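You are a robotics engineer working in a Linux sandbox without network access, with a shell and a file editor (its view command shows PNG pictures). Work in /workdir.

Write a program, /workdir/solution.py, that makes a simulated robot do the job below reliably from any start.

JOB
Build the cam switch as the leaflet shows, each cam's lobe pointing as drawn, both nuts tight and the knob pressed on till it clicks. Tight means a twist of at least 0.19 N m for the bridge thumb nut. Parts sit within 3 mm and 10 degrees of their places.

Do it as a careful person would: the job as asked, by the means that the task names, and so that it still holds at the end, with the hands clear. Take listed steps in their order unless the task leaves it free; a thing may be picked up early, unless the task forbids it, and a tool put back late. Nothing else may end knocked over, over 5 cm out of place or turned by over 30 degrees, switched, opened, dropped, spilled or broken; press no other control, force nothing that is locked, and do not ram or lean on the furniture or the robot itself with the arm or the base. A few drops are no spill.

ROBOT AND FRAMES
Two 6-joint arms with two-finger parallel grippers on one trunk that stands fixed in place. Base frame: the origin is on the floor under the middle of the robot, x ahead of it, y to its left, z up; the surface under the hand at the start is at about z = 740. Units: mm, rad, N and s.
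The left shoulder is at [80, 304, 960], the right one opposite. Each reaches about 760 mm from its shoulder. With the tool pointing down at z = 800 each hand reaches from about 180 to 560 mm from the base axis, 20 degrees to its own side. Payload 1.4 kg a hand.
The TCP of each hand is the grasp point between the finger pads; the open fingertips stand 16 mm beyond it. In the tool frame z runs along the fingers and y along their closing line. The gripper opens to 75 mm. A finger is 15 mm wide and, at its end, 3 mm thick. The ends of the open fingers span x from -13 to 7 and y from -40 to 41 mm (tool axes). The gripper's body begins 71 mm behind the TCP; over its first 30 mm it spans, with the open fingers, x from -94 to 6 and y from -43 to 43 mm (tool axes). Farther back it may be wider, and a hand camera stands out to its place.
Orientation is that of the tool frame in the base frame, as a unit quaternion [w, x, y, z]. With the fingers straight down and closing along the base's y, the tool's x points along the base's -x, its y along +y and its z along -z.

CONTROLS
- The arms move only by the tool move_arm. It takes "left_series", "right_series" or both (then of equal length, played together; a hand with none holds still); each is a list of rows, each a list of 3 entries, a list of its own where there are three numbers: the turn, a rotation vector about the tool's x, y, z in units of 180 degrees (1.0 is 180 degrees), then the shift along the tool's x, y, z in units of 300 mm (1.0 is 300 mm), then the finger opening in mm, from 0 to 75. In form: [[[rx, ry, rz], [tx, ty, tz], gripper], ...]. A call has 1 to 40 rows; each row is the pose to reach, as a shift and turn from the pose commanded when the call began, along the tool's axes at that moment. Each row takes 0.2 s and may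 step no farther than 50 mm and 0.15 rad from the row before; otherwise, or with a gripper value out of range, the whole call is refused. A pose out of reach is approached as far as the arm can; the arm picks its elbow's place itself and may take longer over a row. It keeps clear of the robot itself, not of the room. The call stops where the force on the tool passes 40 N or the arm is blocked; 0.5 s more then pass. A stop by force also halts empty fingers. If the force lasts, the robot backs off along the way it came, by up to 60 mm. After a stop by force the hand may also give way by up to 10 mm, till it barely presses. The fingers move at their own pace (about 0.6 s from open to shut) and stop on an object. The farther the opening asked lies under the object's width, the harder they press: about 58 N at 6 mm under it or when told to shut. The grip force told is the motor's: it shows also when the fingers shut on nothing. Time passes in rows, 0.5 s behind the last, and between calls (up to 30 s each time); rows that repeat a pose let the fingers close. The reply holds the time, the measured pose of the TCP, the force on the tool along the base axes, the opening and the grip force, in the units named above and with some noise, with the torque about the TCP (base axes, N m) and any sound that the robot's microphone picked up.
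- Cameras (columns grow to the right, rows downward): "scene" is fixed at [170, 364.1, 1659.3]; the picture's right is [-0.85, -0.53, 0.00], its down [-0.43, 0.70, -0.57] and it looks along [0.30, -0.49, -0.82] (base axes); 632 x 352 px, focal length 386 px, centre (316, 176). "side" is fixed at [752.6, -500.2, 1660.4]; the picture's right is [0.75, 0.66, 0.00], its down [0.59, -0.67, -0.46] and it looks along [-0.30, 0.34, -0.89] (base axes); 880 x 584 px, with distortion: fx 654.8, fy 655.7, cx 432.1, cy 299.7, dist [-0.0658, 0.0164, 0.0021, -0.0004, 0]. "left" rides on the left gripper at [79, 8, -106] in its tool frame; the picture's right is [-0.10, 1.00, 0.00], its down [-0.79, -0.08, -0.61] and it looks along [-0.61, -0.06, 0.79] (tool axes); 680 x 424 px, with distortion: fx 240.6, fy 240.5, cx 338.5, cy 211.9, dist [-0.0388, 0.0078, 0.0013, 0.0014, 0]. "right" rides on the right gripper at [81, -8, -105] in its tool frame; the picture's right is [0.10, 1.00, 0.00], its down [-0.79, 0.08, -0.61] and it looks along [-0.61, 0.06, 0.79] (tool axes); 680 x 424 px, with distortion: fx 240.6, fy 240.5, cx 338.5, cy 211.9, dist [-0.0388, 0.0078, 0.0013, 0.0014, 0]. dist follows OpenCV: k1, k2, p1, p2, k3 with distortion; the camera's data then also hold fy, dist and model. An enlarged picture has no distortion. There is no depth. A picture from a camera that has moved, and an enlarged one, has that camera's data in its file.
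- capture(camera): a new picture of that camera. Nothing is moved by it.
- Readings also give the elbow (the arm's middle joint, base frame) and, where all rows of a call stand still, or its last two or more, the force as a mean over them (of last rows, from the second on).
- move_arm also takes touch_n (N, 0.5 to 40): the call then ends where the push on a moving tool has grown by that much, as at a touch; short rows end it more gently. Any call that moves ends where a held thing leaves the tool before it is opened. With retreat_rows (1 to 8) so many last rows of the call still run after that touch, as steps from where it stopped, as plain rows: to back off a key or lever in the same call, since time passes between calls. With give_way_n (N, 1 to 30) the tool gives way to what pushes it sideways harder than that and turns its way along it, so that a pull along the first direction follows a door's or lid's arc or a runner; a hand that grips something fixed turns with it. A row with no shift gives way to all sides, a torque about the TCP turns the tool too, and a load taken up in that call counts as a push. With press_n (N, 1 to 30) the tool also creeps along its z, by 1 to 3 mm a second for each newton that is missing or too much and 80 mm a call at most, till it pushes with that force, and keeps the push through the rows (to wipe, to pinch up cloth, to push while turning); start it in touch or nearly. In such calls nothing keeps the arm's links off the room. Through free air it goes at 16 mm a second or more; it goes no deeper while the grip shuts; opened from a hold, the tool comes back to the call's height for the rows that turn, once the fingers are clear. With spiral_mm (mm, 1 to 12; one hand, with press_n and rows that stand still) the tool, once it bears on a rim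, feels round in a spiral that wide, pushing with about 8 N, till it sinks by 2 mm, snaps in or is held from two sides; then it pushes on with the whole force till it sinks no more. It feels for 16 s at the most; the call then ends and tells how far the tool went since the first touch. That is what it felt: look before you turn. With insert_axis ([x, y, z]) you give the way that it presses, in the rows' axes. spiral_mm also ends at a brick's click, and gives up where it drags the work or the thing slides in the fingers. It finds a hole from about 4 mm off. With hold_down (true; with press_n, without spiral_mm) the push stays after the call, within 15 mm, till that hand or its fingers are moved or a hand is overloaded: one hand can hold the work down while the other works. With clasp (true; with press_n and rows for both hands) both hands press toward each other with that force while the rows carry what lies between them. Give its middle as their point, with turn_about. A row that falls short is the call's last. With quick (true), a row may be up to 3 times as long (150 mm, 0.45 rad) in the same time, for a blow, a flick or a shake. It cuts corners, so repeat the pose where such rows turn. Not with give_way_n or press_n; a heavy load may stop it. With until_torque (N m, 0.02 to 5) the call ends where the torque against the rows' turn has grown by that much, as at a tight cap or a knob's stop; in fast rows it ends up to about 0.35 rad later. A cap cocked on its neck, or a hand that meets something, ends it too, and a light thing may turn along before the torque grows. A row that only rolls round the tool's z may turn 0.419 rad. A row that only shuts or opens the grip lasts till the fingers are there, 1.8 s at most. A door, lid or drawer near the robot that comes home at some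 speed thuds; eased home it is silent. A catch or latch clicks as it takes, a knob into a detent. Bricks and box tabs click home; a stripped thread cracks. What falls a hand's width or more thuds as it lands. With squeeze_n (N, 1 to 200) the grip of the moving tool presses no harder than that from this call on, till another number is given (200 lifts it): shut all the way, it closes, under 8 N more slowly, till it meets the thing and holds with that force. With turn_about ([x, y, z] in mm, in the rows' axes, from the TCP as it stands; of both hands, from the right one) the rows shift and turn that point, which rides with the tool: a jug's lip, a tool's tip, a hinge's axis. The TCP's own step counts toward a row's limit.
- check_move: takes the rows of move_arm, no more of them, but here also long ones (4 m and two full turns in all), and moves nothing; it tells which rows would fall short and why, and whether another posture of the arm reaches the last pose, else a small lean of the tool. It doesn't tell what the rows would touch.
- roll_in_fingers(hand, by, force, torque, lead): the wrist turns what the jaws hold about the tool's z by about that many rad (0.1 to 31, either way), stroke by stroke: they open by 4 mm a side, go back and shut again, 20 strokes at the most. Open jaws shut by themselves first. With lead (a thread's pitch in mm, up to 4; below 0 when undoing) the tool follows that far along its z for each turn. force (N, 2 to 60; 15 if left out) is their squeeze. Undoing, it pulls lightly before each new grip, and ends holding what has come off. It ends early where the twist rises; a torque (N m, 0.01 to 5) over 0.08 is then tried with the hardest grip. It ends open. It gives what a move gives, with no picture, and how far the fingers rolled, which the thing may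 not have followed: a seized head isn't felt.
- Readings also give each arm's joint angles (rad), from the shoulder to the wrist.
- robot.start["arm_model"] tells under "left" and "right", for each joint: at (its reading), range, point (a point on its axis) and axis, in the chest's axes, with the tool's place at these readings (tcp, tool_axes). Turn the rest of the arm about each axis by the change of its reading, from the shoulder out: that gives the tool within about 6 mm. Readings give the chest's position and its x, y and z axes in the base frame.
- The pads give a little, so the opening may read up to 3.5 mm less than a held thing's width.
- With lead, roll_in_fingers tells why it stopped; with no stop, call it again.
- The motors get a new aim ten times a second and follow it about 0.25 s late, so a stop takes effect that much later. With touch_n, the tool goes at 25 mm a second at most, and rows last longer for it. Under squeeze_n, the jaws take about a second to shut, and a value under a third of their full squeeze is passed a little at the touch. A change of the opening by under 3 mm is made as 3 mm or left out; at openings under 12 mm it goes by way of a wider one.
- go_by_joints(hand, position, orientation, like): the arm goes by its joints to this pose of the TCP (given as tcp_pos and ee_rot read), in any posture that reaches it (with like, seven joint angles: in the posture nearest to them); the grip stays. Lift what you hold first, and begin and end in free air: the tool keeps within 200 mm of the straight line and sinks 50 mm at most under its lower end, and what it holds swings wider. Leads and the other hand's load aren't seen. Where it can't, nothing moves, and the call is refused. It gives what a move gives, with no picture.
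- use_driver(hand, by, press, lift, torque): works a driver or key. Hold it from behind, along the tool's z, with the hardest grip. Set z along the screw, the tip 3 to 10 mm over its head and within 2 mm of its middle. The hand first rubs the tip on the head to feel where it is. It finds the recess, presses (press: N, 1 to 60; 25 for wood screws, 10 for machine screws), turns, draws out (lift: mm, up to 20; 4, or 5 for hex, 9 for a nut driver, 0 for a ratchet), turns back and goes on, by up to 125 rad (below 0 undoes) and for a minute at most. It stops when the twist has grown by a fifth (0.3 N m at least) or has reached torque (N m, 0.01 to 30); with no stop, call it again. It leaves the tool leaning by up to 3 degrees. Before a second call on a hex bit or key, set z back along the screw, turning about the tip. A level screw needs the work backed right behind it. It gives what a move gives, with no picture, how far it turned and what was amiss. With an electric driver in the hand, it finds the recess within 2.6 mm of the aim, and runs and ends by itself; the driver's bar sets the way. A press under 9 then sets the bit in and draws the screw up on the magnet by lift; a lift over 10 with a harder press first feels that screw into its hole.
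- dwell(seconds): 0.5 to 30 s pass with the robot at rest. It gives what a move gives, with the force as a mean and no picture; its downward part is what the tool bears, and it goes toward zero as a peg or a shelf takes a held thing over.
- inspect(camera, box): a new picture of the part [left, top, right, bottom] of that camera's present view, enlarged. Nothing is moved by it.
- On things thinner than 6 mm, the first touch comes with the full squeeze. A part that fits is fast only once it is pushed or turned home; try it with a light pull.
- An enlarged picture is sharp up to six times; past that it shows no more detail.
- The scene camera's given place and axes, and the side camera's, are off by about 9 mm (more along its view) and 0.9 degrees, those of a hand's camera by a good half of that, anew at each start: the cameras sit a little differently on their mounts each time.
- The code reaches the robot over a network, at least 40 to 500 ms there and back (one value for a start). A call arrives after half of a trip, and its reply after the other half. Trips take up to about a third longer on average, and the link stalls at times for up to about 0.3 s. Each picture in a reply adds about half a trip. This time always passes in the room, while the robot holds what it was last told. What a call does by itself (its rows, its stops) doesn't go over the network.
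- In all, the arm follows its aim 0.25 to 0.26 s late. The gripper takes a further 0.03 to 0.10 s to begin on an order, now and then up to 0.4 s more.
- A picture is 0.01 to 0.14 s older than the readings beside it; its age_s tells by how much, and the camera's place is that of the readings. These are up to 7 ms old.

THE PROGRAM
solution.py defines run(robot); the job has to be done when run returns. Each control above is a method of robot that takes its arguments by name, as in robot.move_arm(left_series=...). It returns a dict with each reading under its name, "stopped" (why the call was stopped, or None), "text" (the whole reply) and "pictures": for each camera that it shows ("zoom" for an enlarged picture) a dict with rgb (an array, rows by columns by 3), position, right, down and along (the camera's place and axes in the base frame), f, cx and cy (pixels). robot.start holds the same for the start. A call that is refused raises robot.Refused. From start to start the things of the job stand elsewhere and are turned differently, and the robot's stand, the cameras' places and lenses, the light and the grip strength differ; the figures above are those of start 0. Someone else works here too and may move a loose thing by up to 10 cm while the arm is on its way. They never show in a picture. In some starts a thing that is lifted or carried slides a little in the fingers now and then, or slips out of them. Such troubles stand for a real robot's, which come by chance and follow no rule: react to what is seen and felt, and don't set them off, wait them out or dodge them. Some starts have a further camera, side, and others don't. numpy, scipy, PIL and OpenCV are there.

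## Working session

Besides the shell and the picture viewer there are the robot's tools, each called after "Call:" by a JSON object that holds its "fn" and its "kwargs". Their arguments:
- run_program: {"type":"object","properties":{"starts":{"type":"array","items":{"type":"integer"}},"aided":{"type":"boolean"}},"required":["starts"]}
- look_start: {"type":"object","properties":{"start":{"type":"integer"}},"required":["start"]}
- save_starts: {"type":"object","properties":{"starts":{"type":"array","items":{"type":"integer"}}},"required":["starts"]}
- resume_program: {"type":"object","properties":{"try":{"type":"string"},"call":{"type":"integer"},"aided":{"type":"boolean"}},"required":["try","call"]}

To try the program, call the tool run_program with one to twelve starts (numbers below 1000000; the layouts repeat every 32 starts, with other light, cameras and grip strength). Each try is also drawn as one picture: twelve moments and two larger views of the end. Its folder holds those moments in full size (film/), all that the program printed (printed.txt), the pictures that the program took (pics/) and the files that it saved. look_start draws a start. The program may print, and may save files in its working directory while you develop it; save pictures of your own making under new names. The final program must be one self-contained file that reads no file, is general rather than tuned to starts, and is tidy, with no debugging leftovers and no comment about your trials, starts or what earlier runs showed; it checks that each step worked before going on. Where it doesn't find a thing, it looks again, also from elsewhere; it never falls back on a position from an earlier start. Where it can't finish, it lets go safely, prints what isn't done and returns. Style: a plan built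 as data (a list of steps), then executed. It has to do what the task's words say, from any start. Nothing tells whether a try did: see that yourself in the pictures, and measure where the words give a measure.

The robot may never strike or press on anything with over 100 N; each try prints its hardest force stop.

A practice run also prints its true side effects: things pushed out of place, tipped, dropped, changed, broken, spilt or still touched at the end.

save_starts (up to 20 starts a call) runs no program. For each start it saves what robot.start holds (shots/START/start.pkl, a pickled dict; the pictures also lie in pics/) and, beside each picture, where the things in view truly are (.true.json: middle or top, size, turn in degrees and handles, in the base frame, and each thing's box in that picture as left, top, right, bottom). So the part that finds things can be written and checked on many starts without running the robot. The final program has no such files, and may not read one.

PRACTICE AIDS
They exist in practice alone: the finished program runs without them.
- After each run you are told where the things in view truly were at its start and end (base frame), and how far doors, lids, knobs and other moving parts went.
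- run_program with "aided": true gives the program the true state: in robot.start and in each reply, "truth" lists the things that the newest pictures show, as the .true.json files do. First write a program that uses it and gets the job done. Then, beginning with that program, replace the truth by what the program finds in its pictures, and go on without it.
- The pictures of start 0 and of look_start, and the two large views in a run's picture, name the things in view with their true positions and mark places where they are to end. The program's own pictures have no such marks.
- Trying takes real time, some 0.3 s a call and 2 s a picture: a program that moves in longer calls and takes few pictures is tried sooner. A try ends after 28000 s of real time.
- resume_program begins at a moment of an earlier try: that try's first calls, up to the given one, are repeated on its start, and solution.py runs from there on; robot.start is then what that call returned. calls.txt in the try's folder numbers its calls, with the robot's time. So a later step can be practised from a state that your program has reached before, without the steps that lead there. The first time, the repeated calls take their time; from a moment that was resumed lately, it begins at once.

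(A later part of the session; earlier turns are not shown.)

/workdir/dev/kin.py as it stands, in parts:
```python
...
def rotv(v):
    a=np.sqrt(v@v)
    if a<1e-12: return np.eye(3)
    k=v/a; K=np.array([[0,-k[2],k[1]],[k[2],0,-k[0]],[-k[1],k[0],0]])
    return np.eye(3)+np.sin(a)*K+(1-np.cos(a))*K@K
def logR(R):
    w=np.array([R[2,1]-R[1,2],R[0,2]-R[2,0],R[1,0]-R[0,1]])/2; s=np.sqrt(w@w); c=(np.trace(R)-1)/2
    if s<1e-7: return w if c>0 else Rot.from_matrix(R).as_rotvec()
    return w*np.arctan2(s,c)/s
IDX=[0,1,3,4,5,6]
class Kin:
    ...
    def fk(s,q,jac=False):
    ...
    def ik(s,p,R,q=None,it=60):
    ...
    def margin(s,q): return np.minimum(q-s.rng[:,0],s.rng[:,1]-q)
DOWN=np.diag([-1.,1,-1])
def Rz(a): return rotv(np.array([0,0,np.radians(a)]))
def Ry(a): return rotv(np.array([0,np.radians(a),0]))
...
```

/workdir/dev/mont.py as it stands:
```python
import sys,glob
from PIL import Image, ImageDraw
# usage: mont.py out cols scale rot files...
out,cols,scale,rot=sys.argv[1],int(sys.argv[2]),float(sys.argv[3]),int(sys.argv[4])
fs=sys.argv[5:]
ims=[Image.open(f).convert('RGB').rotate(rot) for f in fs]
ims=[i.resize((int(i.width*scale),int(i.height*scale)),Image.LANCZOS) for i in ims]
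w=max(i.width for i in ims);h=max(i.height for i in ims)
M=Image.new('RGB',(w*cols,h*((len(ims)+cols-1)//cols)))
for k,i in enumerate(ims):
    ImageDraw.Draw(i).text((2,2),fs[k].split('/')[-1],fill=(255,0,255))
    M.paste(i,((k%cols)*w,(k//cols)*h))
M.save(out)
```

```bash
cd /workdir; python3 - <<'E'
k=open('dev/kin.py').read().split("if __name__")[0]
open('dev/ex_base.py','w').write(k+'''
import cv2, time
np.set_printoptions(precision=2,suppress=True,linewidth=200)
def q2R(q): return Rot.from_quat([q[1],q[2],q[3],q[0]]).as_matrix()
def R2q(R):
    q=Rot.from_matrix(R).as_quat(); return [q[3],q[0],q[1],q[2]]
KEYS=('clock','left_','right_','chest ')
def extra(r): return [l for l in r['text'].split('\\n') if not l.startswith(KEYS) and 'allow a turn' not in l]
class Arm:
    def __init__(s,robot,side):
        s.r=robot; s.side=side; s.last=robot.start; s.K=Kin(robot.start,side)
        s.p,s.R=s.meas(); s.g=75; s.q=s.qm(); s.verbose=True
    def qm(s): return np.array(s.last[s.side+'_joint angles'])[IDX]
    def meas(s): return np.array(s.last[s.side+'_tcp_pos'],float), q2R(s.last[s.side+'_ee_rot'])
    def ok(s,p,R):
        q,e=s.K.ik(np.array(p,float),R,s.q); return e<0.5 and s.K.margin(q).min()>0.03 and q[2]>0.25
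    def send(s,poses,g=None,hold=0,**kw):
        g=s.g if g is None else g
        rows=[[list(logR(s.R.T@R)/np.pi),list(s.R.T@(p-s.p)/300),g] for p,R in poses]
        rows+=[rows[-1]]*hold
        s.last=s.r.move_arm(**{s.side+'_series':rows},**kw)
        s.p,s.R=poses[-1]; s.g=g; pm,Rm=s.meas(); s.q,_=s.K.ik(s.p,s.R,s.qm())
        if s.verbose: print(s.side[0],'t',s.last['clock'],'cmd',s.p,'err',pm-s.p,'rerr',np.degrees(logR(Rm@s.R.T)),'qerr',np.degrees(s.qm()-s.q),'F',s.last[s.side+'_force'],'w',s.last[s.side+'_gripper_width'],extra(s.last) or '')
        if 'now the measured' in s.last['text']: s.p,s.R=pm,Rm
        return s.last
    def go(s,p,R=None,g=None,step=40,rstep=0.13,**kw):
        R=s.R if R is None else R; p=np.array(p,float)
        if not s.ok(p,R): print('UNREACHABLE',p); return
        rv=logR(s.R.T@R); n=int(max(1,np.ceil(np.linalg.norm(p-s.p)/step),np.ceil(np.linalg.norm(rv)/rstep)))
        return s.send([(s.p+(p-s.p)*k/n,s.R@rotv(rv*k/n)) for k in range(1,n+1)],g,**kw)
    def goj(s,p,R=None,g=None,**kw):
        R=s.R if R is None else R; p=np.array(p,float)
        if not s.ok(p,R): print('UNREACHABLE',p); return
        q1,_=s.K.ik(p,R,s.q); q0,_=s.K.ik(s.p,s.R,s.q)
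        for n in range(1,41):
            P=[s.K.fk(q0+(q1-q0)*k/n) for k in range(n+1)]
            if all(np.linalg.norm(a[0]-b[0])<44 and np.linalg.norm(logR(a[1].T@b[1]))<0.135 for a,b in zip(P,P[1:])): break
        return s.send(P[1:-1]+[(p,R)],g,**kw)
def proj(c,P):
    d=np.array(P,float)-c['position']; x=d@c['right']/(d@c['along']); y=d@c['down']/(d@c['along'])
    if 'dist' in c:
        k1,k2,p1,p2,_=c['dist']; r2=x*x+y*y; f=1+k1*r2+k2*r2*r2
        x,y=x*f+2*p1*x*y+p2*(r2+2*x*x), y*f+p1*(r2+2*y*y)+2*p2*x*y
    return np.array([c['cx']+c['f']*x,c['cy']+c.get('fy',c['f'])*y])
def zoom_at(robot,side,P,z=6,c=None):
    c=c or robot.capture(camera=side)['pictures'][side]
    u,v=proj(c,P); w,h=680/z/2,424/z/2
    u=np.clip(u,w,680-w); v=np.clip(v,h,424-h)
    return robot.inspect(camera=side,box=[u-w,v-h,u+w,v+h])['pictures']['zoom']
CAM={'right':np.array([81,-8,-105.]),'left':np.array([79,8,-106.])}
def view(A,P,pitch,dist,yaw=0,off=18):
    R=Rz(yaw)@Ry(pitch)@DOWN
    d=R@np.array([-np.sin(np.radians(off)),0,np.cos(np.radians(off))])
    p=np.array(P,float)-d*dist-R@CAM[A.side]
    if np.linalg.norm(p-A.p)>60: A.goj(p+[0,0,40],R)
    A.go(p,R,hold=2)
''')
E
cat dev/ex_base.py > solution.py; cat >> solution.py <<'E'
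def run(robot):
    A=Arm(robot,'right'); B=Arm(robot,'left')
    view(A,[502,-123,790],-8,230,yaw=10,off=0); zoom_at(robot,'right',[502,-123,780],2.2)
    view(A,[502,-123,790],-55,200); zoom_at(robot,'right',[502,-123,790],2.2); zoom_at(robot,'right',[502,-123,820],5)
    A.goj([440,-300,900],Ry(-10)@DOWN)
    view(A,[474,-306,756],0,170,off=5); zoom_at(robot,'right',[474,-306,756],5)
    view(A,[474,-306,756],-55,170); zoom_at(robot,'right',[474,-306,756],5)
    view(A,[490,-470,750],-45,170); zoom_at(robot,'right',[490,-470,750],5)
    view(A,[490,-470,750],-10,170,off=5); zoom_at(robot,'right',[490,-470,750],5)
    view(A,[603,-335,750],-30,200); zoom_at(robot,'right',[603,-335,750],2.5)
    A.goj([300,-300,950],DOWN)
    view(B,[480,28,753],-15,170,yaw=-30,off=5); zoom_at(robot,'left',[480,28,753],5)
    view(B,[480,28,753],-55,170); zoom_at(robot,'left',[480,28,753],5)
    view(B,[550,79,757],-55,170); zoom_at(robot,'left',[550,79,757],5)
    view(B,[550,183,757],-15,170,off=5); zoom_at(robot,'left',[550,183,757],5)
    view(B,[437,256,747],-45,170); zoom_at(robot,'left',[437,256,747],5)
    view(B,[424,190,747],-35,170); zoom_at(robot,'left',[424,190,747],5)
    view(B,[665,189,747],-45,170); zoom_at(robot,'left',[665,189,747],5)
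    view(B,[665,109,747],-45,170); zoom_at(robot,'left',[665,109,747],5)
E
```

```text
(no output)
```

Call:
{"fn": "run_program", "kwargs": {"starts": [0]}}

```text
start 0: the program ran to its end; ended at 54 s after 57 calls; force stops 0; side effects: none; picture: runs/007_start0/film.png
truly, at the start (base frame, mm): cam switch base middle [502.0, -123.0, 789.0], turned -94.0 degrees; fibre barrier middle [550.0, 183.0, 757.0], turned -90.0 degrees; lever switch middle [665.0, 189.0, 745.0], turned 38.0 degrees; red cam middle [474.0, -306.0, 756.0], turned -25.0 degrees; fibre barrier middle [550.0, 131.0, 757.0], turned -90.0 degrees; lever switch middle [665.0, 109.0, 745.0], turned -117.0 degrees; yellow cam middle [460.0, -427.0, 756.0], turned 31.0 degrees; fibre barrier middle [550.0, 79.0, 757.0], turned -90.0 degrees; lever switch middle [424.0, 190.0, 747.0], turned 0.0 degrees; blue cam middle [562.0, -442.0, 752.0], turned -124.0 degrees; fibre barrier middle [550.0, 27.0, 757.0], turned -90.0 degrees; lever switch middle [480.0, 28.0, 753.0], turned -90.0 degrees; white cam middle [541.0, -273.0, 756.0], turned 0.0 degrees; switch bridge middle [603.0, -335.0, 752.0], turned -90.0 degrees; bridge thumb nut middle [437.0, 256.0, 747.0], turned -125.0 degrees; bridge thumb nut middle [603.0, 58.0, 755.0], turned 118.0 degrees
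truly, at the end (base frame, mm): cam switch base middle [502.0, -123.0, 789.0], turned -94.0 degrees; fibre barrier middle [550.0, 183.0, 757.0], turned -90.0 degrees; lever switch middle [665.0, 189.0, 745.0], turned 38.0 degrees; red cam middle [474.0, -306.0, 756.0], turned -25.0 degrees; fibre barrier middle [550.0, 131.0, 757.0], turned -90.0 degrees; lever switch middle [665.0, 109.0, 745.0], turned -117.0 degrees; yellow cam middle [460.0, -427.0, 756.0], turned 31.0 degrees; fibre barrier middle [550.0, 79.0, 757.0], turned -90.0 degrees; lever switch middle [424.0, 190.0, 747.0], turned 0.0 degrees; blue cam middle [562.0, -442.0, 752.0], turned -124.0 degrees; fibre barrier middle [550.0, 27.0, 757.0], turned -90.0 degrees; lever switch middle [480.0, 28.0, 753.0], turned -90.0 degrees; white cam middle [541.0, -273.0, 756.0], turned 0.0 degrees; switch bridge middle [603.0, -335.0, 752.0], turned -90.0 degrees; bridge thumb nut middle [437.0, 256.0, 747.0], turned -125.0 degrees; bridge thumb nut middle [603.0, 58.0, 755.0], turned 118.0 degrees
 F [-10.7, 3.6, -1.2] w 75.0 
r t 24.6 cmd [ 577.02 -327.    873.39] err [ -9.92   3.   -11.39] rerr [0.58 3.4  1.82] qerr [-0.04  1.38 -0.78  2.97 -1.15 -1.34] F [10.7, -0.6, 0.4] w 75.0 
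r t 26.0 cmd [ 577.02 -327.    833.39] err [-1.62  2.8   9.31] rerr [ 0.32 -0.27  1.03] qerr [ 0.08 -1.42  0.33  0.7  -0.64 -0.53] F [3.6, 0.2, 3.2] w 75.0 
r t 29.1 cmd [ 300. -300.  950.] err [11.6  0.4  1.1] rerr [ 0.92 -1.83  0.57] qerr [-0.38  0.84 -1.4  -1.25 -1.02 -0.9 ] F [5.4, -3.0, 2.8] w 75.0 
UNREACHABLE [515.49  -1.73 870.81]
UNREACHABLE [515.49  -1.73 830.81]
l t 32.9 cmd [449.57  20.   846.62] err [-1.87  0.9   4.28] rerr [ 0.96  1.61 -2.09] qerr [-0.46 -1.15 -0.6   2.52 -2.2  -1.78] F [0.3, -0.7, 3.4] w 75.0 
l t 34.2 cmd [449.57  20.   806.62] err [ 0.93 -0.8   5.48] rerr [ 0.22  0.38 -0.92] qerr [-0.23 -0.83 -0.36  1.21 -0.88 -0.97] F [1.1, -0.3, 2.1] w 75.0 
l t 36.3 cmd [519.57  71.   850.62] err [ -4.27   4.2  -15.92] rerr [0.38 0.74 1.75] qerr [ 0.2   1.6   0.96 -1.09  1.58  1.52] F [-0.6, 1.7, -5.2] w 75.0 
l t 37.7 cmd [519.57  71.   810.62] err [ 1.93 -1.4  10.88] rerr [-0.58 -0.54  0.86] qerr [ 0.2  -1.24 -0.58  1.47  0.66  0.83] F [0.7, -1.3, 3.4] w 75.0 
UNREACHABLE [595.6  175.   874.81]
UNREACHABLE [595.6  175.   834.81]
l t 41.2 cmd [416.34 248.   845.09] err [ 6.76 -0.8   0.91] rerr [-0.04 -1.16  1.6 ] qerr [ 0.59  1.04 -0.68 -1.35  1.71  1.45] F [4.8, -2.2, -1.5] w 75.0 
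l t 42.5 cmd [416.34 248.   805.09] err [ 0.06 -1.8   1.21] rerr [-0.22  0.23  0.53] qerr [ 0.36 -0.26 -0.33  0.91  0.39  0.71] F [-0.3, -2.7, 2.7] w 75.0 
l t 44.4 cmd [413.74 182.   847.79] err [10.36 -6.6  -2.49] rerr [-1.37 -2.81 -1.75] qerr [-0.09  0.93  1.1  -5.53 -1.32 -1.51] F [1.1, -0.5, -3.9] w 75.0 
l t 45.8 cmd [413.74 182.   807.79] err [ 0.56 -2.9   4.41] rerr [-0.27  0.2  -1.05] qerr [ 0.03 -0.57 -0.68  1.17 -0.8  -0.6 ] F [0.4, 0.4, 2.0] w 75.0 
l t 48.7 cmd [644.34 181.   845.09] err [ 1.76 -3.3   9.21] rerr [-0.65 -2.13  0.97] qerr [ 0.47 -1.41  1.63 -2.12  0.91  1.11] F [-11.7, 2.5, 1.2] w 75.0 
l t 50.1 cmd [644.34 181.   805.09] err [ 0.46 -2.9  10.51] rerr [-0.16 -0.8   0.68] qerr [ 0.47 -1.21  0.2   0.43  0.86  0.83] F [0.0, -0.7, 3.5] w 75.0 
l t 52.2 cmd [644.34 101.   845.09] err [ 5.96 -5.8  16.51] rerr [-1.39 -2.8  -1.44] qerr [-0.03 -1.81  1.35 -2.88 -1.11 -1.01] F [-13.6, 5.5, 1.0] w 75.0 
l t 53.5 cmd [644.34 101.   805.09] err [ 2.76 -4.1  14.51] rerr [-0.31 -0.65 -0.75] qerr [ 0.2  -0.97 -1.1   1.25 -0.43 -0.49] F [1.4, -0.7, 3.0] w 75.0
```

```bash
cd /workdir; python3 dev/mont.py v/m.png 3 1 180 $(ls runs/007_start0/pics/*zoom.png | head -9); python3 dev/mont.py v/m2.png 3 0.9 180 $(ls runs/007_start0/pics/*zoom.png | tail -7)
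```

```text
(no output)
```

View /workdir/v/m.png

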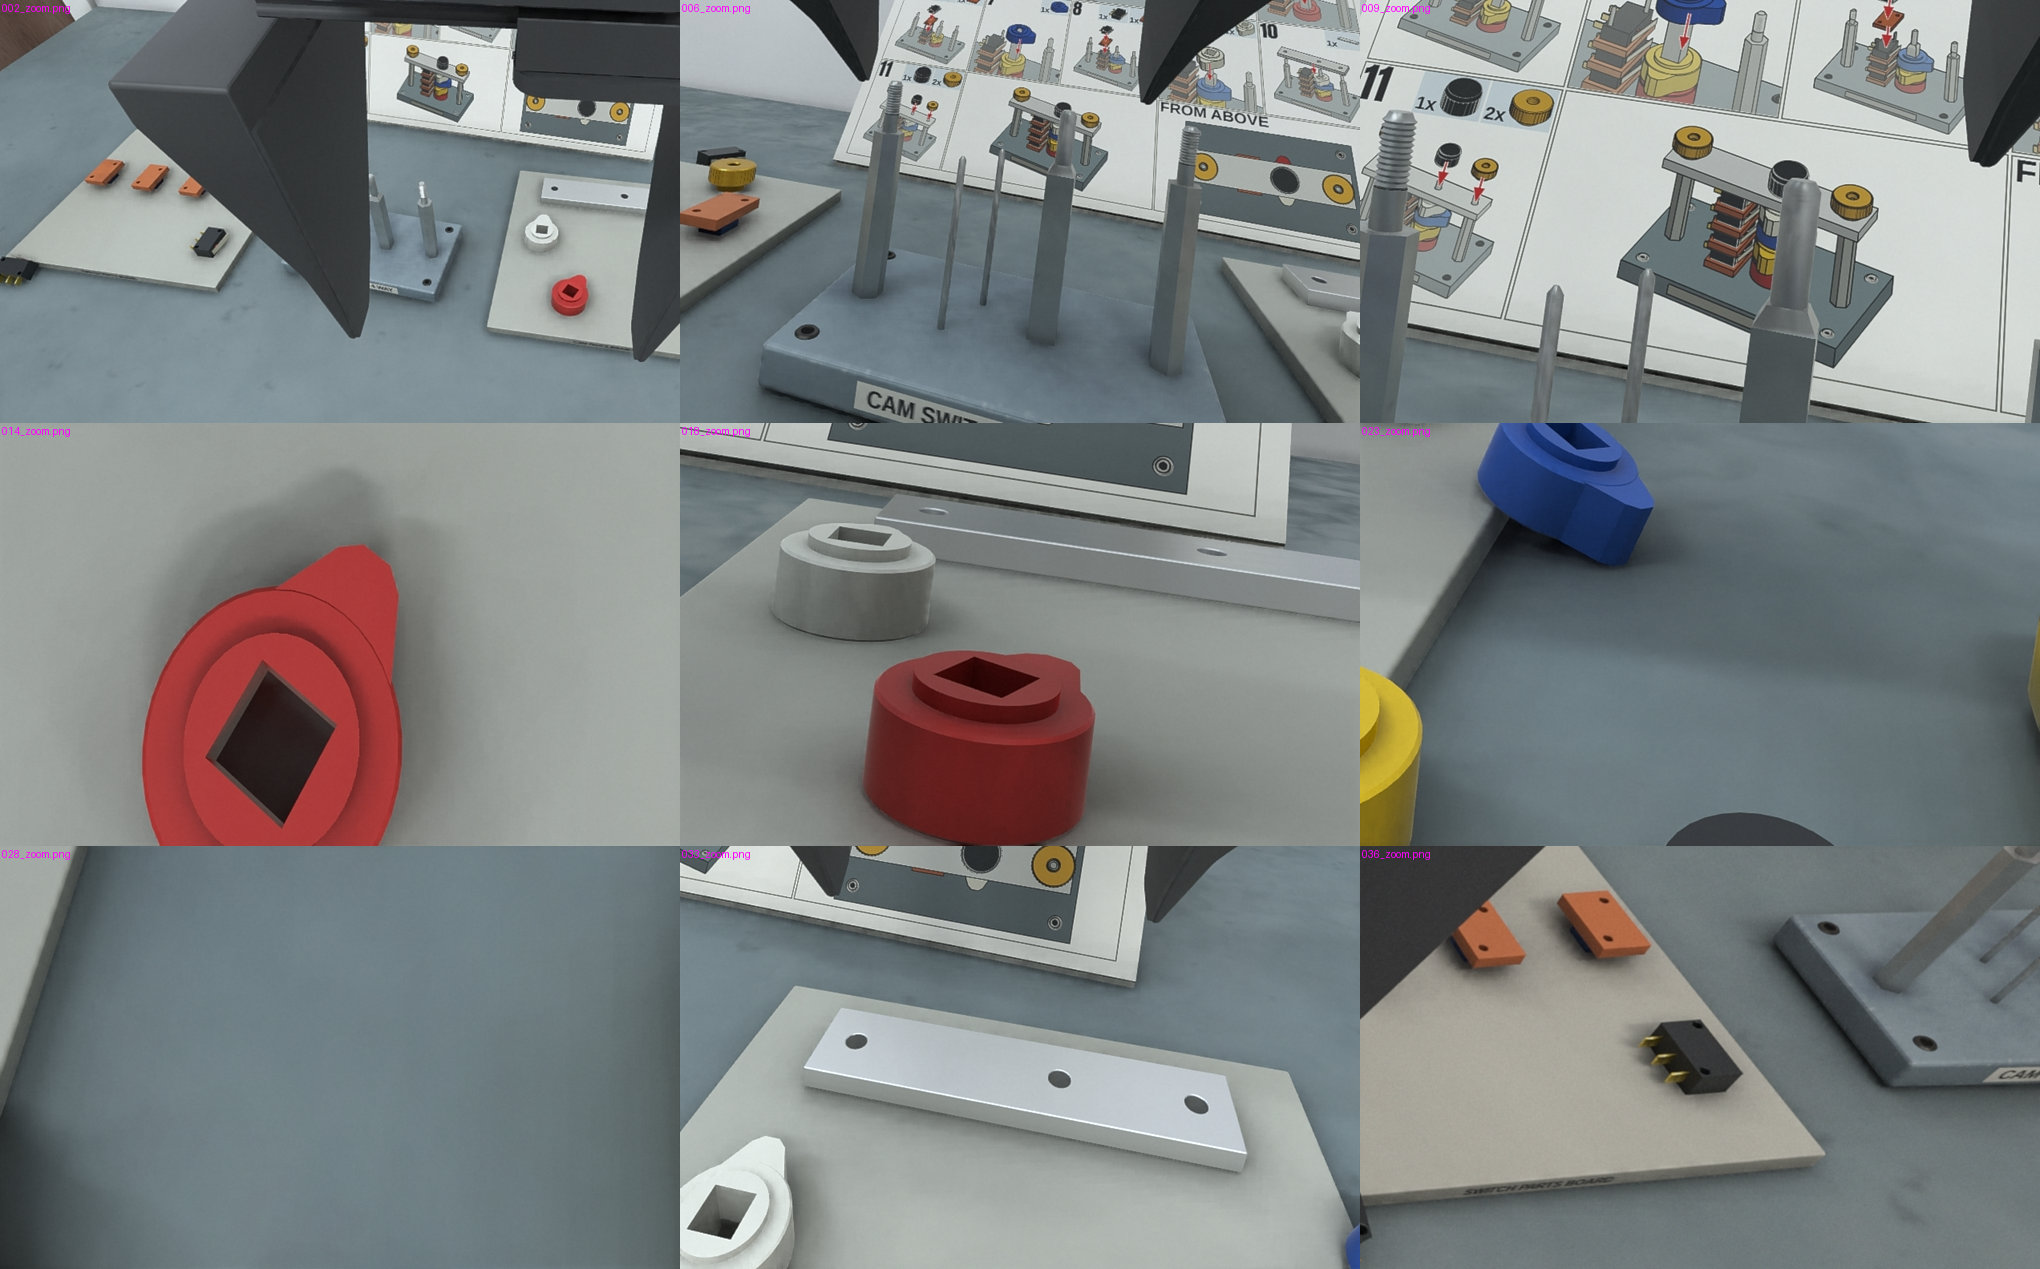

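View /workdir/v/m2.png

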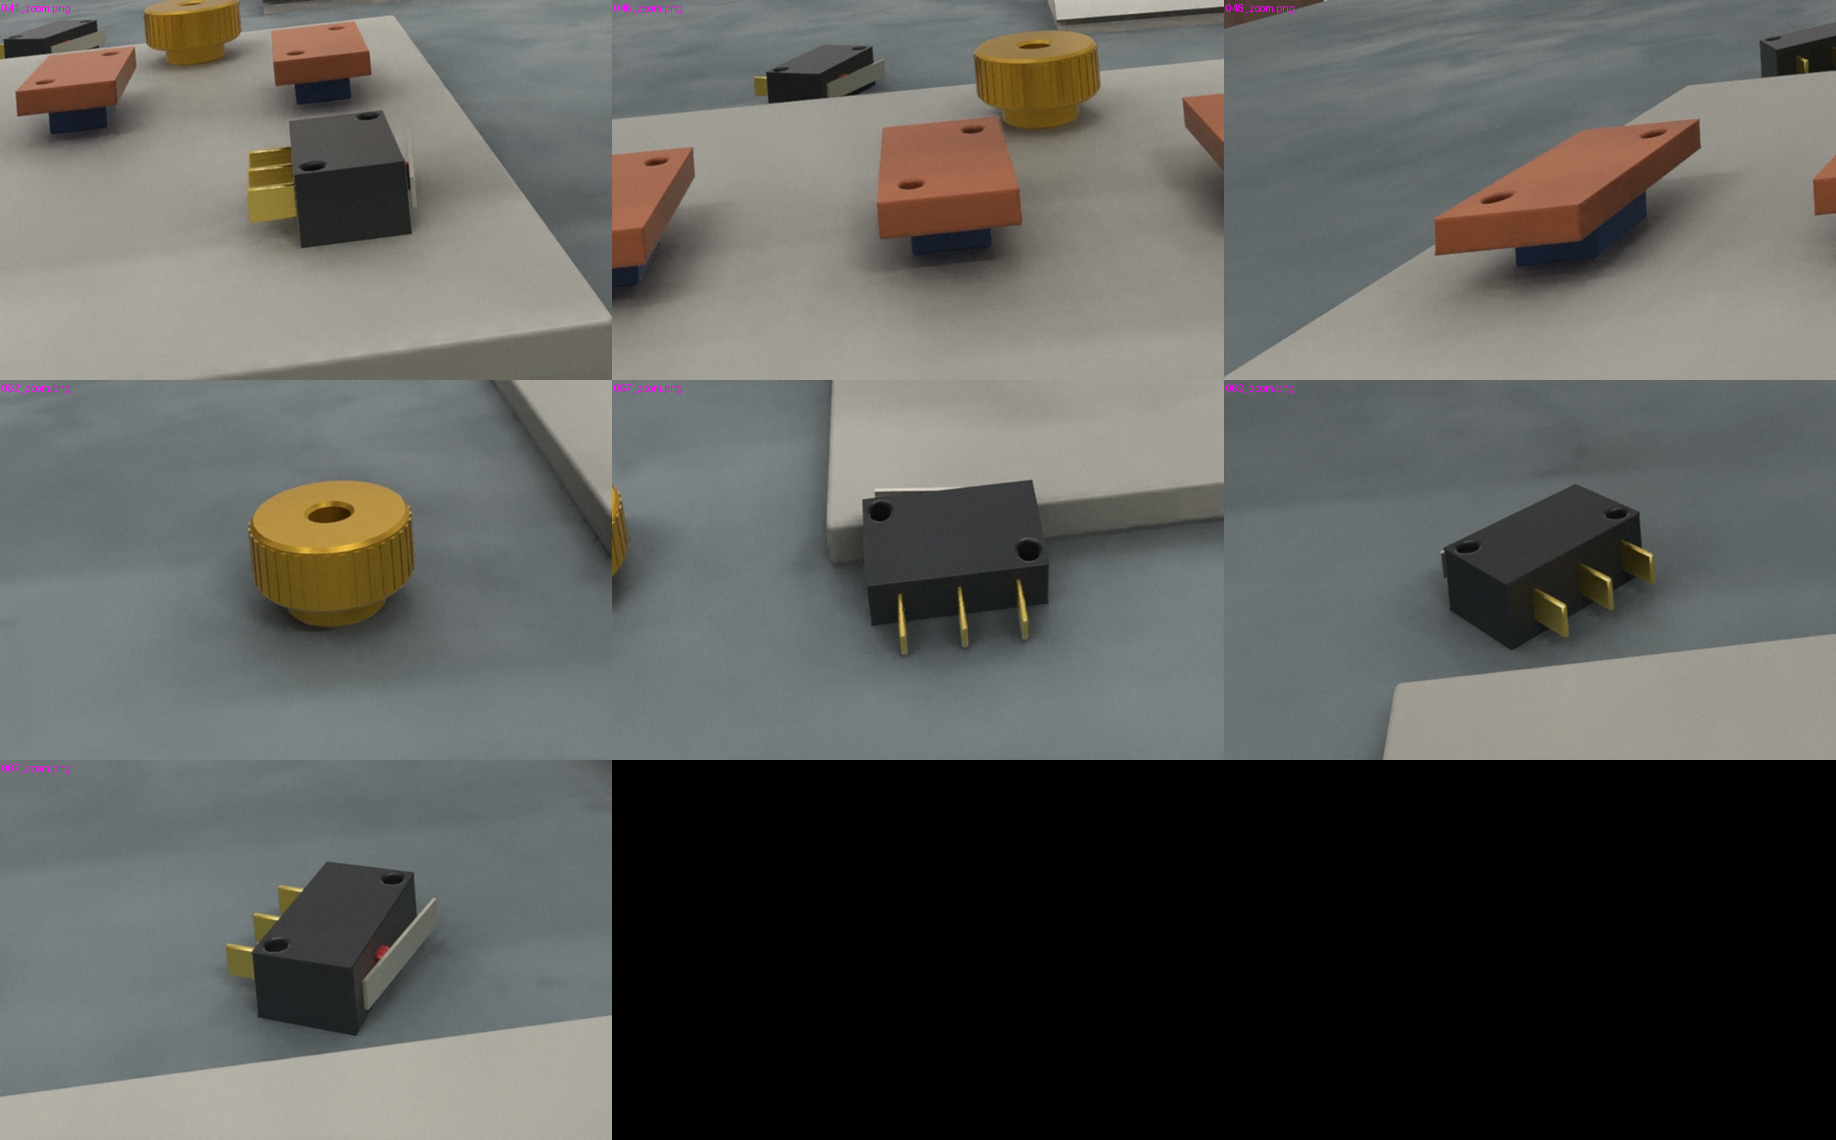

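```bash
cd /workdir; df -h . | tail -1; cat >> dev/ex_base.py <<'E'
import pickle
class Rec:
    def __init__(s,robot): s.r=robot; s.start=robot.start; s.Refused=robot.Refused; s.log=[]; s.tag=''
    def __getattr__(s,n):
        def f(**kw):
            r=getattr(s.r,n)(**kw); d=dict(r)
            d['pictures']={c:{k:(cv2.imencode('.png',v)[1] if k=='rgb' else v) for k,v in p.items()} for c,p in r.get('pictures',{}).items()}
            s.log.append((s.tag,n,kw,d)); return r
        return f
    def note(s,**kw): s.log.append((s.tag,'note',kw,{}))
    def save(s): pickle.dump((s.start,s.log),open('log.pkl','wb'))
E
cat dev/ex_base.py > solution.py; cat >> solution.py <<'E'
def run(robot):
    robot=Rec(robot)
    try: main(robot)
    finally: robot.save()
def main(robot):
    A=Arm(robot,'right'); B=Arm(robot,'left'); A.verbose=B.verbose=False
    b=np.array([t for t in robot.start['truth'] if t['name']=='cam switch base'][0]['centre'])
    robot.tag='finger'
    for H in (A,B):
        H.goj([400,-300 if H is A else 300,900],Ry(-80)@DOWN) if 0 else None
        for g in (75,40,20,0):
            H.go(H.p,g=g,hold=3)
            robot.capture(camera=H.side); robot.inspect(camera=H.side,box=[240,125,440,250])
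        H.go(H.p,g=75)
    robot.tag='views'
    for H,sg in ((A,1),(B,-1)):
        for (yaw,tilt,dz,back) in [(0,20,95,0),(30,20,80,0),(60,25,80,0),(90,25,80,10),(110,20,80,30),(-20,30,80,0),(0,45,80,0),(30,55,70,0),(60,45,70,0),(20,5,90,50),(50,10,130,50),(0,30,150,0)]:
            R=Rz(sg*yaw)@Ry(-tilt)@DOWN; p=b+[0,0,dz]-back*np.array([0.8,0.6*sg,0])
            if not H.ok(p,R): continue
            H.goj(p,R,hold=2)
            c=robot.capture(camera=H.side)['pictures'][H.side]
            zoom_at(robot,H.side,b+[0,0,-10],2.2,c); zoom_at(robot,H.side,b+[0,0,30],3.5,c)
        robot.tag='hyst'
        R=Rz(sg*40)@Ry(-30)@DOWN; H.goj(b+[0,0,80],R,hold=2); q0=H.q.copy()
        c=robot.capture(camera=H.side)['pictures'][H.side]
        S=np.array([0.5,1,1,1.5,1.3,1.3])*np.array([1,-1,1,1,1,1])
        for k,a in enumerate(list(range(0,12))+list(range(12,-12,-1))+list(range(-12,4))):
            q=q0+np.radians(0.25*a*S); H.send([H.K.fk(q)]); robot.note(q=q,side=H.side)
            if H is A: zoom_at(robot,H.side,b+[0,0,-10],2.2,c)
        robot.tag='views'
        H.goj([330,-300*sg,950],DOWN)
E
```

```text
/dev/vda        252G  1.7G   80G   3% /
```

Call:
{"fn": "run_program", "kwargs": {"starts": [9], "aided": true}}

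```text
start 9: the program ran to its end; ended at 293 s after 284 calls; force stops 0; side effects: none; picture: runs/008_start9/film.png
truly, at the start (base frame, mm): cam switch base middle [490.0, -9.0, 789.0], turned -90.0 degrees; fibre barrier middle [550.0, 283.0, 757.0], turned -90.0 degrees; lever switch middle [632.0, 315.0, 750.0], turned 92.0 degrees; red cam middle [477.0, -173.0, 756.0], turned 0.0 degrees; fibre barrier middle [550.0, 231.0, 757.0], turned -90.0 degrees; lever switch middle [459.0, 319.0, 750.0], turned 148.0 degrees; yellow cam middle [597.0, -387.0, 748.0], turned -156.0 degrees; fibre barrier middle [550.0, 179.0, 757.0], turned -90.0 degrees; lever switch middle [428.0, 188.0, 751.0], turned -72.0 degrees; blue cam middle [483.0, -355.0, 748.0], turned -95.0 degrees; fibre barrier middle [550.0, 127.0, 757.0], turned -90.0 degrees; lever switch middle [480.0, 129.0, 753.0], turned -90.0 degrees; white cam middle [555.0, -188.0, 756.0], turned 38.0 degrees; switch bridge middle [633.0, -241.0, 752.0], turned -104.0 degrees; bridge thumb nut middle [574.0, 346.0, 747.0], turned -87.0 degrees; bridge thumb nut middle [479.0, 170.0, 755.0], turned 7.0 degrees
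truly, at the end (base frame, mm): cam switch base middle [490.0, -9.0, 789.0], turned -90.0 degrees; fibre barrier middle [550.0, 283.0, 757.0], turned -90.0 degrees; lever switch middle [632.0, 315.0, 750.0], turned 92.0 degrees; red cam middle [477.0, -173.0, 756.0], turned 0.0 degrees; fibre barrier middle [550.0, 231.0, 757.0], turned -90.0 degrees; lever switch middle [459.0, 319.0, 750.0], turned 148.0 degrees; yellow cam middle [597.0, -387.0, 748.0], turned -156.0 degrees; fibre barrier middle [550.0, 179.0, 757.0], turned -90.0 degrees; lever switch middle [428.0, 188.0, 751.0], turned -72.0 degrees; blue cam middle [483.0, -355.0, 748.0], turned -95.0 degrees; fibre barrier middle [550.0, 127.0, 757.0], turned -90.0 degrees; lever switch middle [480.0, 129.0, 753.0], turned -90.0 degrees; white cam middle [555.0, -188.0, 756.0], turned 38.0 degrees; switch bridge middle [633.0, -241.0, 752.0], turned -104.0 degrees; bridge thumb nut middle [574.0, 346.0, 747.0], turned -87.0 degrees; bridge thumb nut middle [479.0, 170.0, 755.0], turned 7.0 degrees
```

```bash
cd /workdir; ls runs/008_start9; cat > dev/logs.py <<'E'
import pickle,cv2,numpy as np,glob
np.set_printoptions(precision=2,suppress=True,linewidth=200)
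def load(run):
    return pickle.load(open(glob.glob(f'/workdir/runs/{run}*/log.pkl')[0],'rb'))
def pic(e):
    p=dict(list(e[3]['pictures'].values())[0]); p['rgb']=cv2.imdecode(p['rgb'],1); return p
E
cat > dev/a1.py <<'E'
import sys; sys.path.insert(0,'dev')
from logs import *; from kin import *
st,L=load('008')
print(L[1][3].keys(), L[2][3].keys())
K={s:Kin(st,s) for s in('left','right')}
last=None;rows={'left':[],'right':[]}
for e in L:
    if e[1]=='move_arm': last=e[3]
    if e[1]=='note':
        s=e[2]['side']; q=np.array(last[s+'_joint angles'])[IDX]
        rows[s].append(np.r_[e[2]['q'],q,K[s].fk(q)[0]-last[s+'_tcp_pos']])
import PIL.Image,PIL.ImageDraw
im=np.full((600,1800,3),255,np.uint8)
for r,s in enumerate(rows):
    a=np.array(rows[s]); print(s,'fk err',a[::10,12:])
    for j in range(6):
        c=np.degrees(a[:,j]-a[0,j]); m=np.degrees(a[:,6+j]-a[0,j])
        o=np.array([150+300*j,150+300*r]); P=(np.c_[c,-m]*28+o).astype(int)
        cv2.line(im,tuple(o+[-140,140]),tuple(o+[140,-140]),(200,200,200))
        for k in range(-4,5): cv2.line(im,(o[0]+k*28,o[1]-3),(o[0]+k*28,o[1]+3),(0,0,0))
        cv2.polylines(im,[P],False,(255,0,0))
        for p in P: cv2.circle(im,tuple(p),2,(0,0,255),-1)
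cv2.imwrite('v/m.png',im)
E
python3 dev/a1.py
```

```text
calls.txt
film
film.png
log.pkl
pics
printed.txt
solution.py
dict_keys(['stopped', 'text', 'taken', 'truth', 'pictures']) dict_keys(['stopped', 'text', '3.34 times; it has an f, cx and cy of its own', 'truth', 'pictures'])
left fk err [[ 0.16  0.56 -0.11]
 [-0.59  0.37 -0.66]
 [ 0.09  0.79 -0.53]
 [-0.15  0.17 -0.26]
 [-0.33  0.   -0.41]
 [-0.18  0.16 -0.18]]
right fk err [[-0.3   0.76 -0.52]
 [-0.21 -0.04 -0.15]
 [ 0.15  0.38  0.26]
 [-0.02  0.74 -0.37]
 [ 0.35  0.53 -0.08]
 [-0.04  1.26  0.46]]
```

View /workdir/v/m.png

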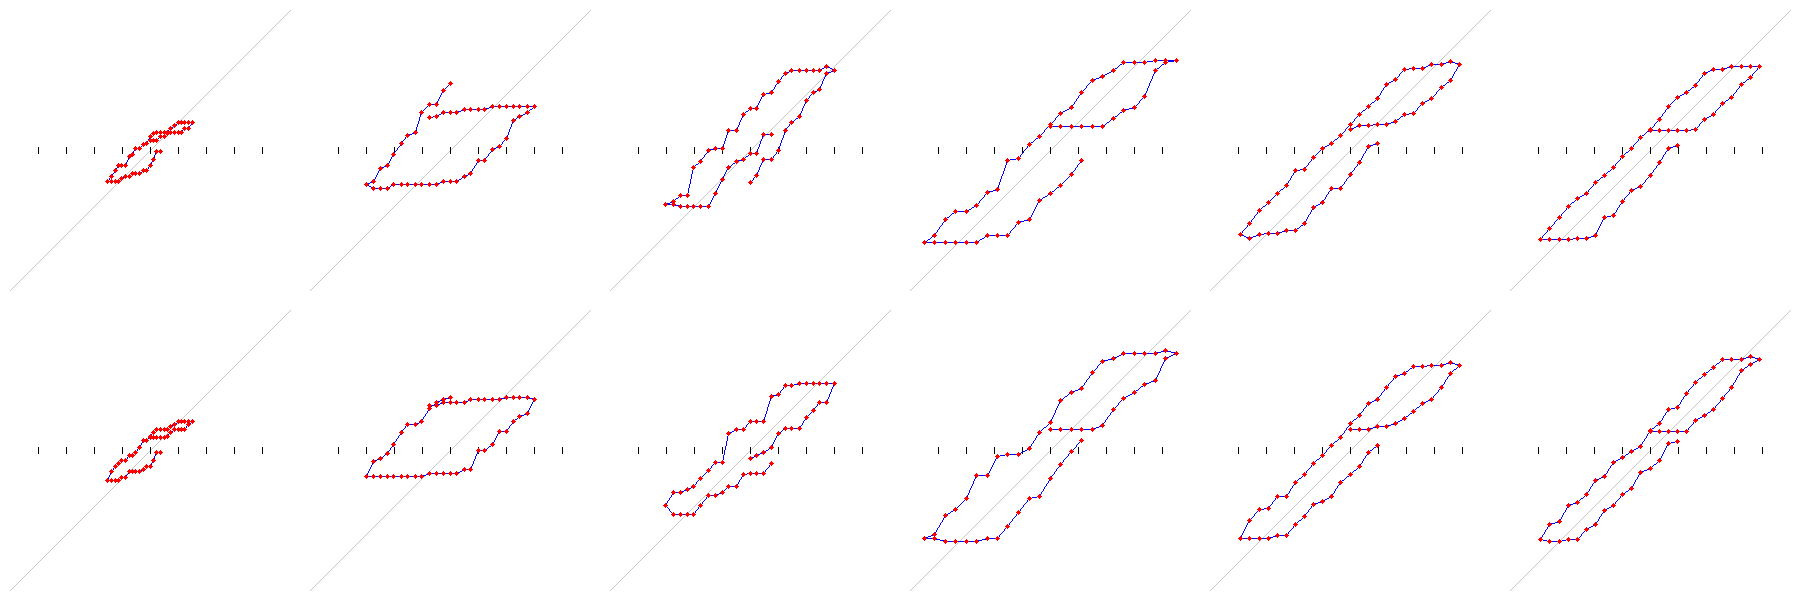

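```bash
cd /workdir; cat >> dev/logs.py <<'E'
def sheet(ims,cols,scale=1,out='/workdir/v/m.png',labels=None):
    ims=[cv2.resize(i,None,fx=scale,fy=scale,interpolation=cv2.INTER_AREA if scale<1 else cv2.INTER_CUBIC) for i in ims]
    w=max(i.shape[1] for i in ims);h=max(i.shape[0] for i in ims)
    M=np.zeros((h*((len(ims)+cols-1)//cols),w*cols,3),np.uint8)
    for k,i in enumerate(ims):
        i=i.copy(); cv2.putText(i,str(labels[k] if labels else k),(3,14),0,0.5,(255,0,255),1)
        M[(k//cols)*h:(k//cols)*h+i.shape[0],(k%cols)*w:(k%cols)*w+i.shape[1]]=i
    cv2.imwrite(out,M)
E
python3 - <<'E'
import sys; sys.path.insert(0,'dev')
from logs import *
st,L=load('008')
F=[pic(e)['rgb'] for e in L if e[0]=='finger' and e[1] in('capture','inspect')]
V=[pic(e)['rgb'] for e in L if e[0]=='views' and e[1]=='inspect']
print(len(V))
sheet([F[3],F[6],F[7]]+[V[i] for i in (0,2,4,5,6,8)],3,0.95)
E
```

```text
48
```

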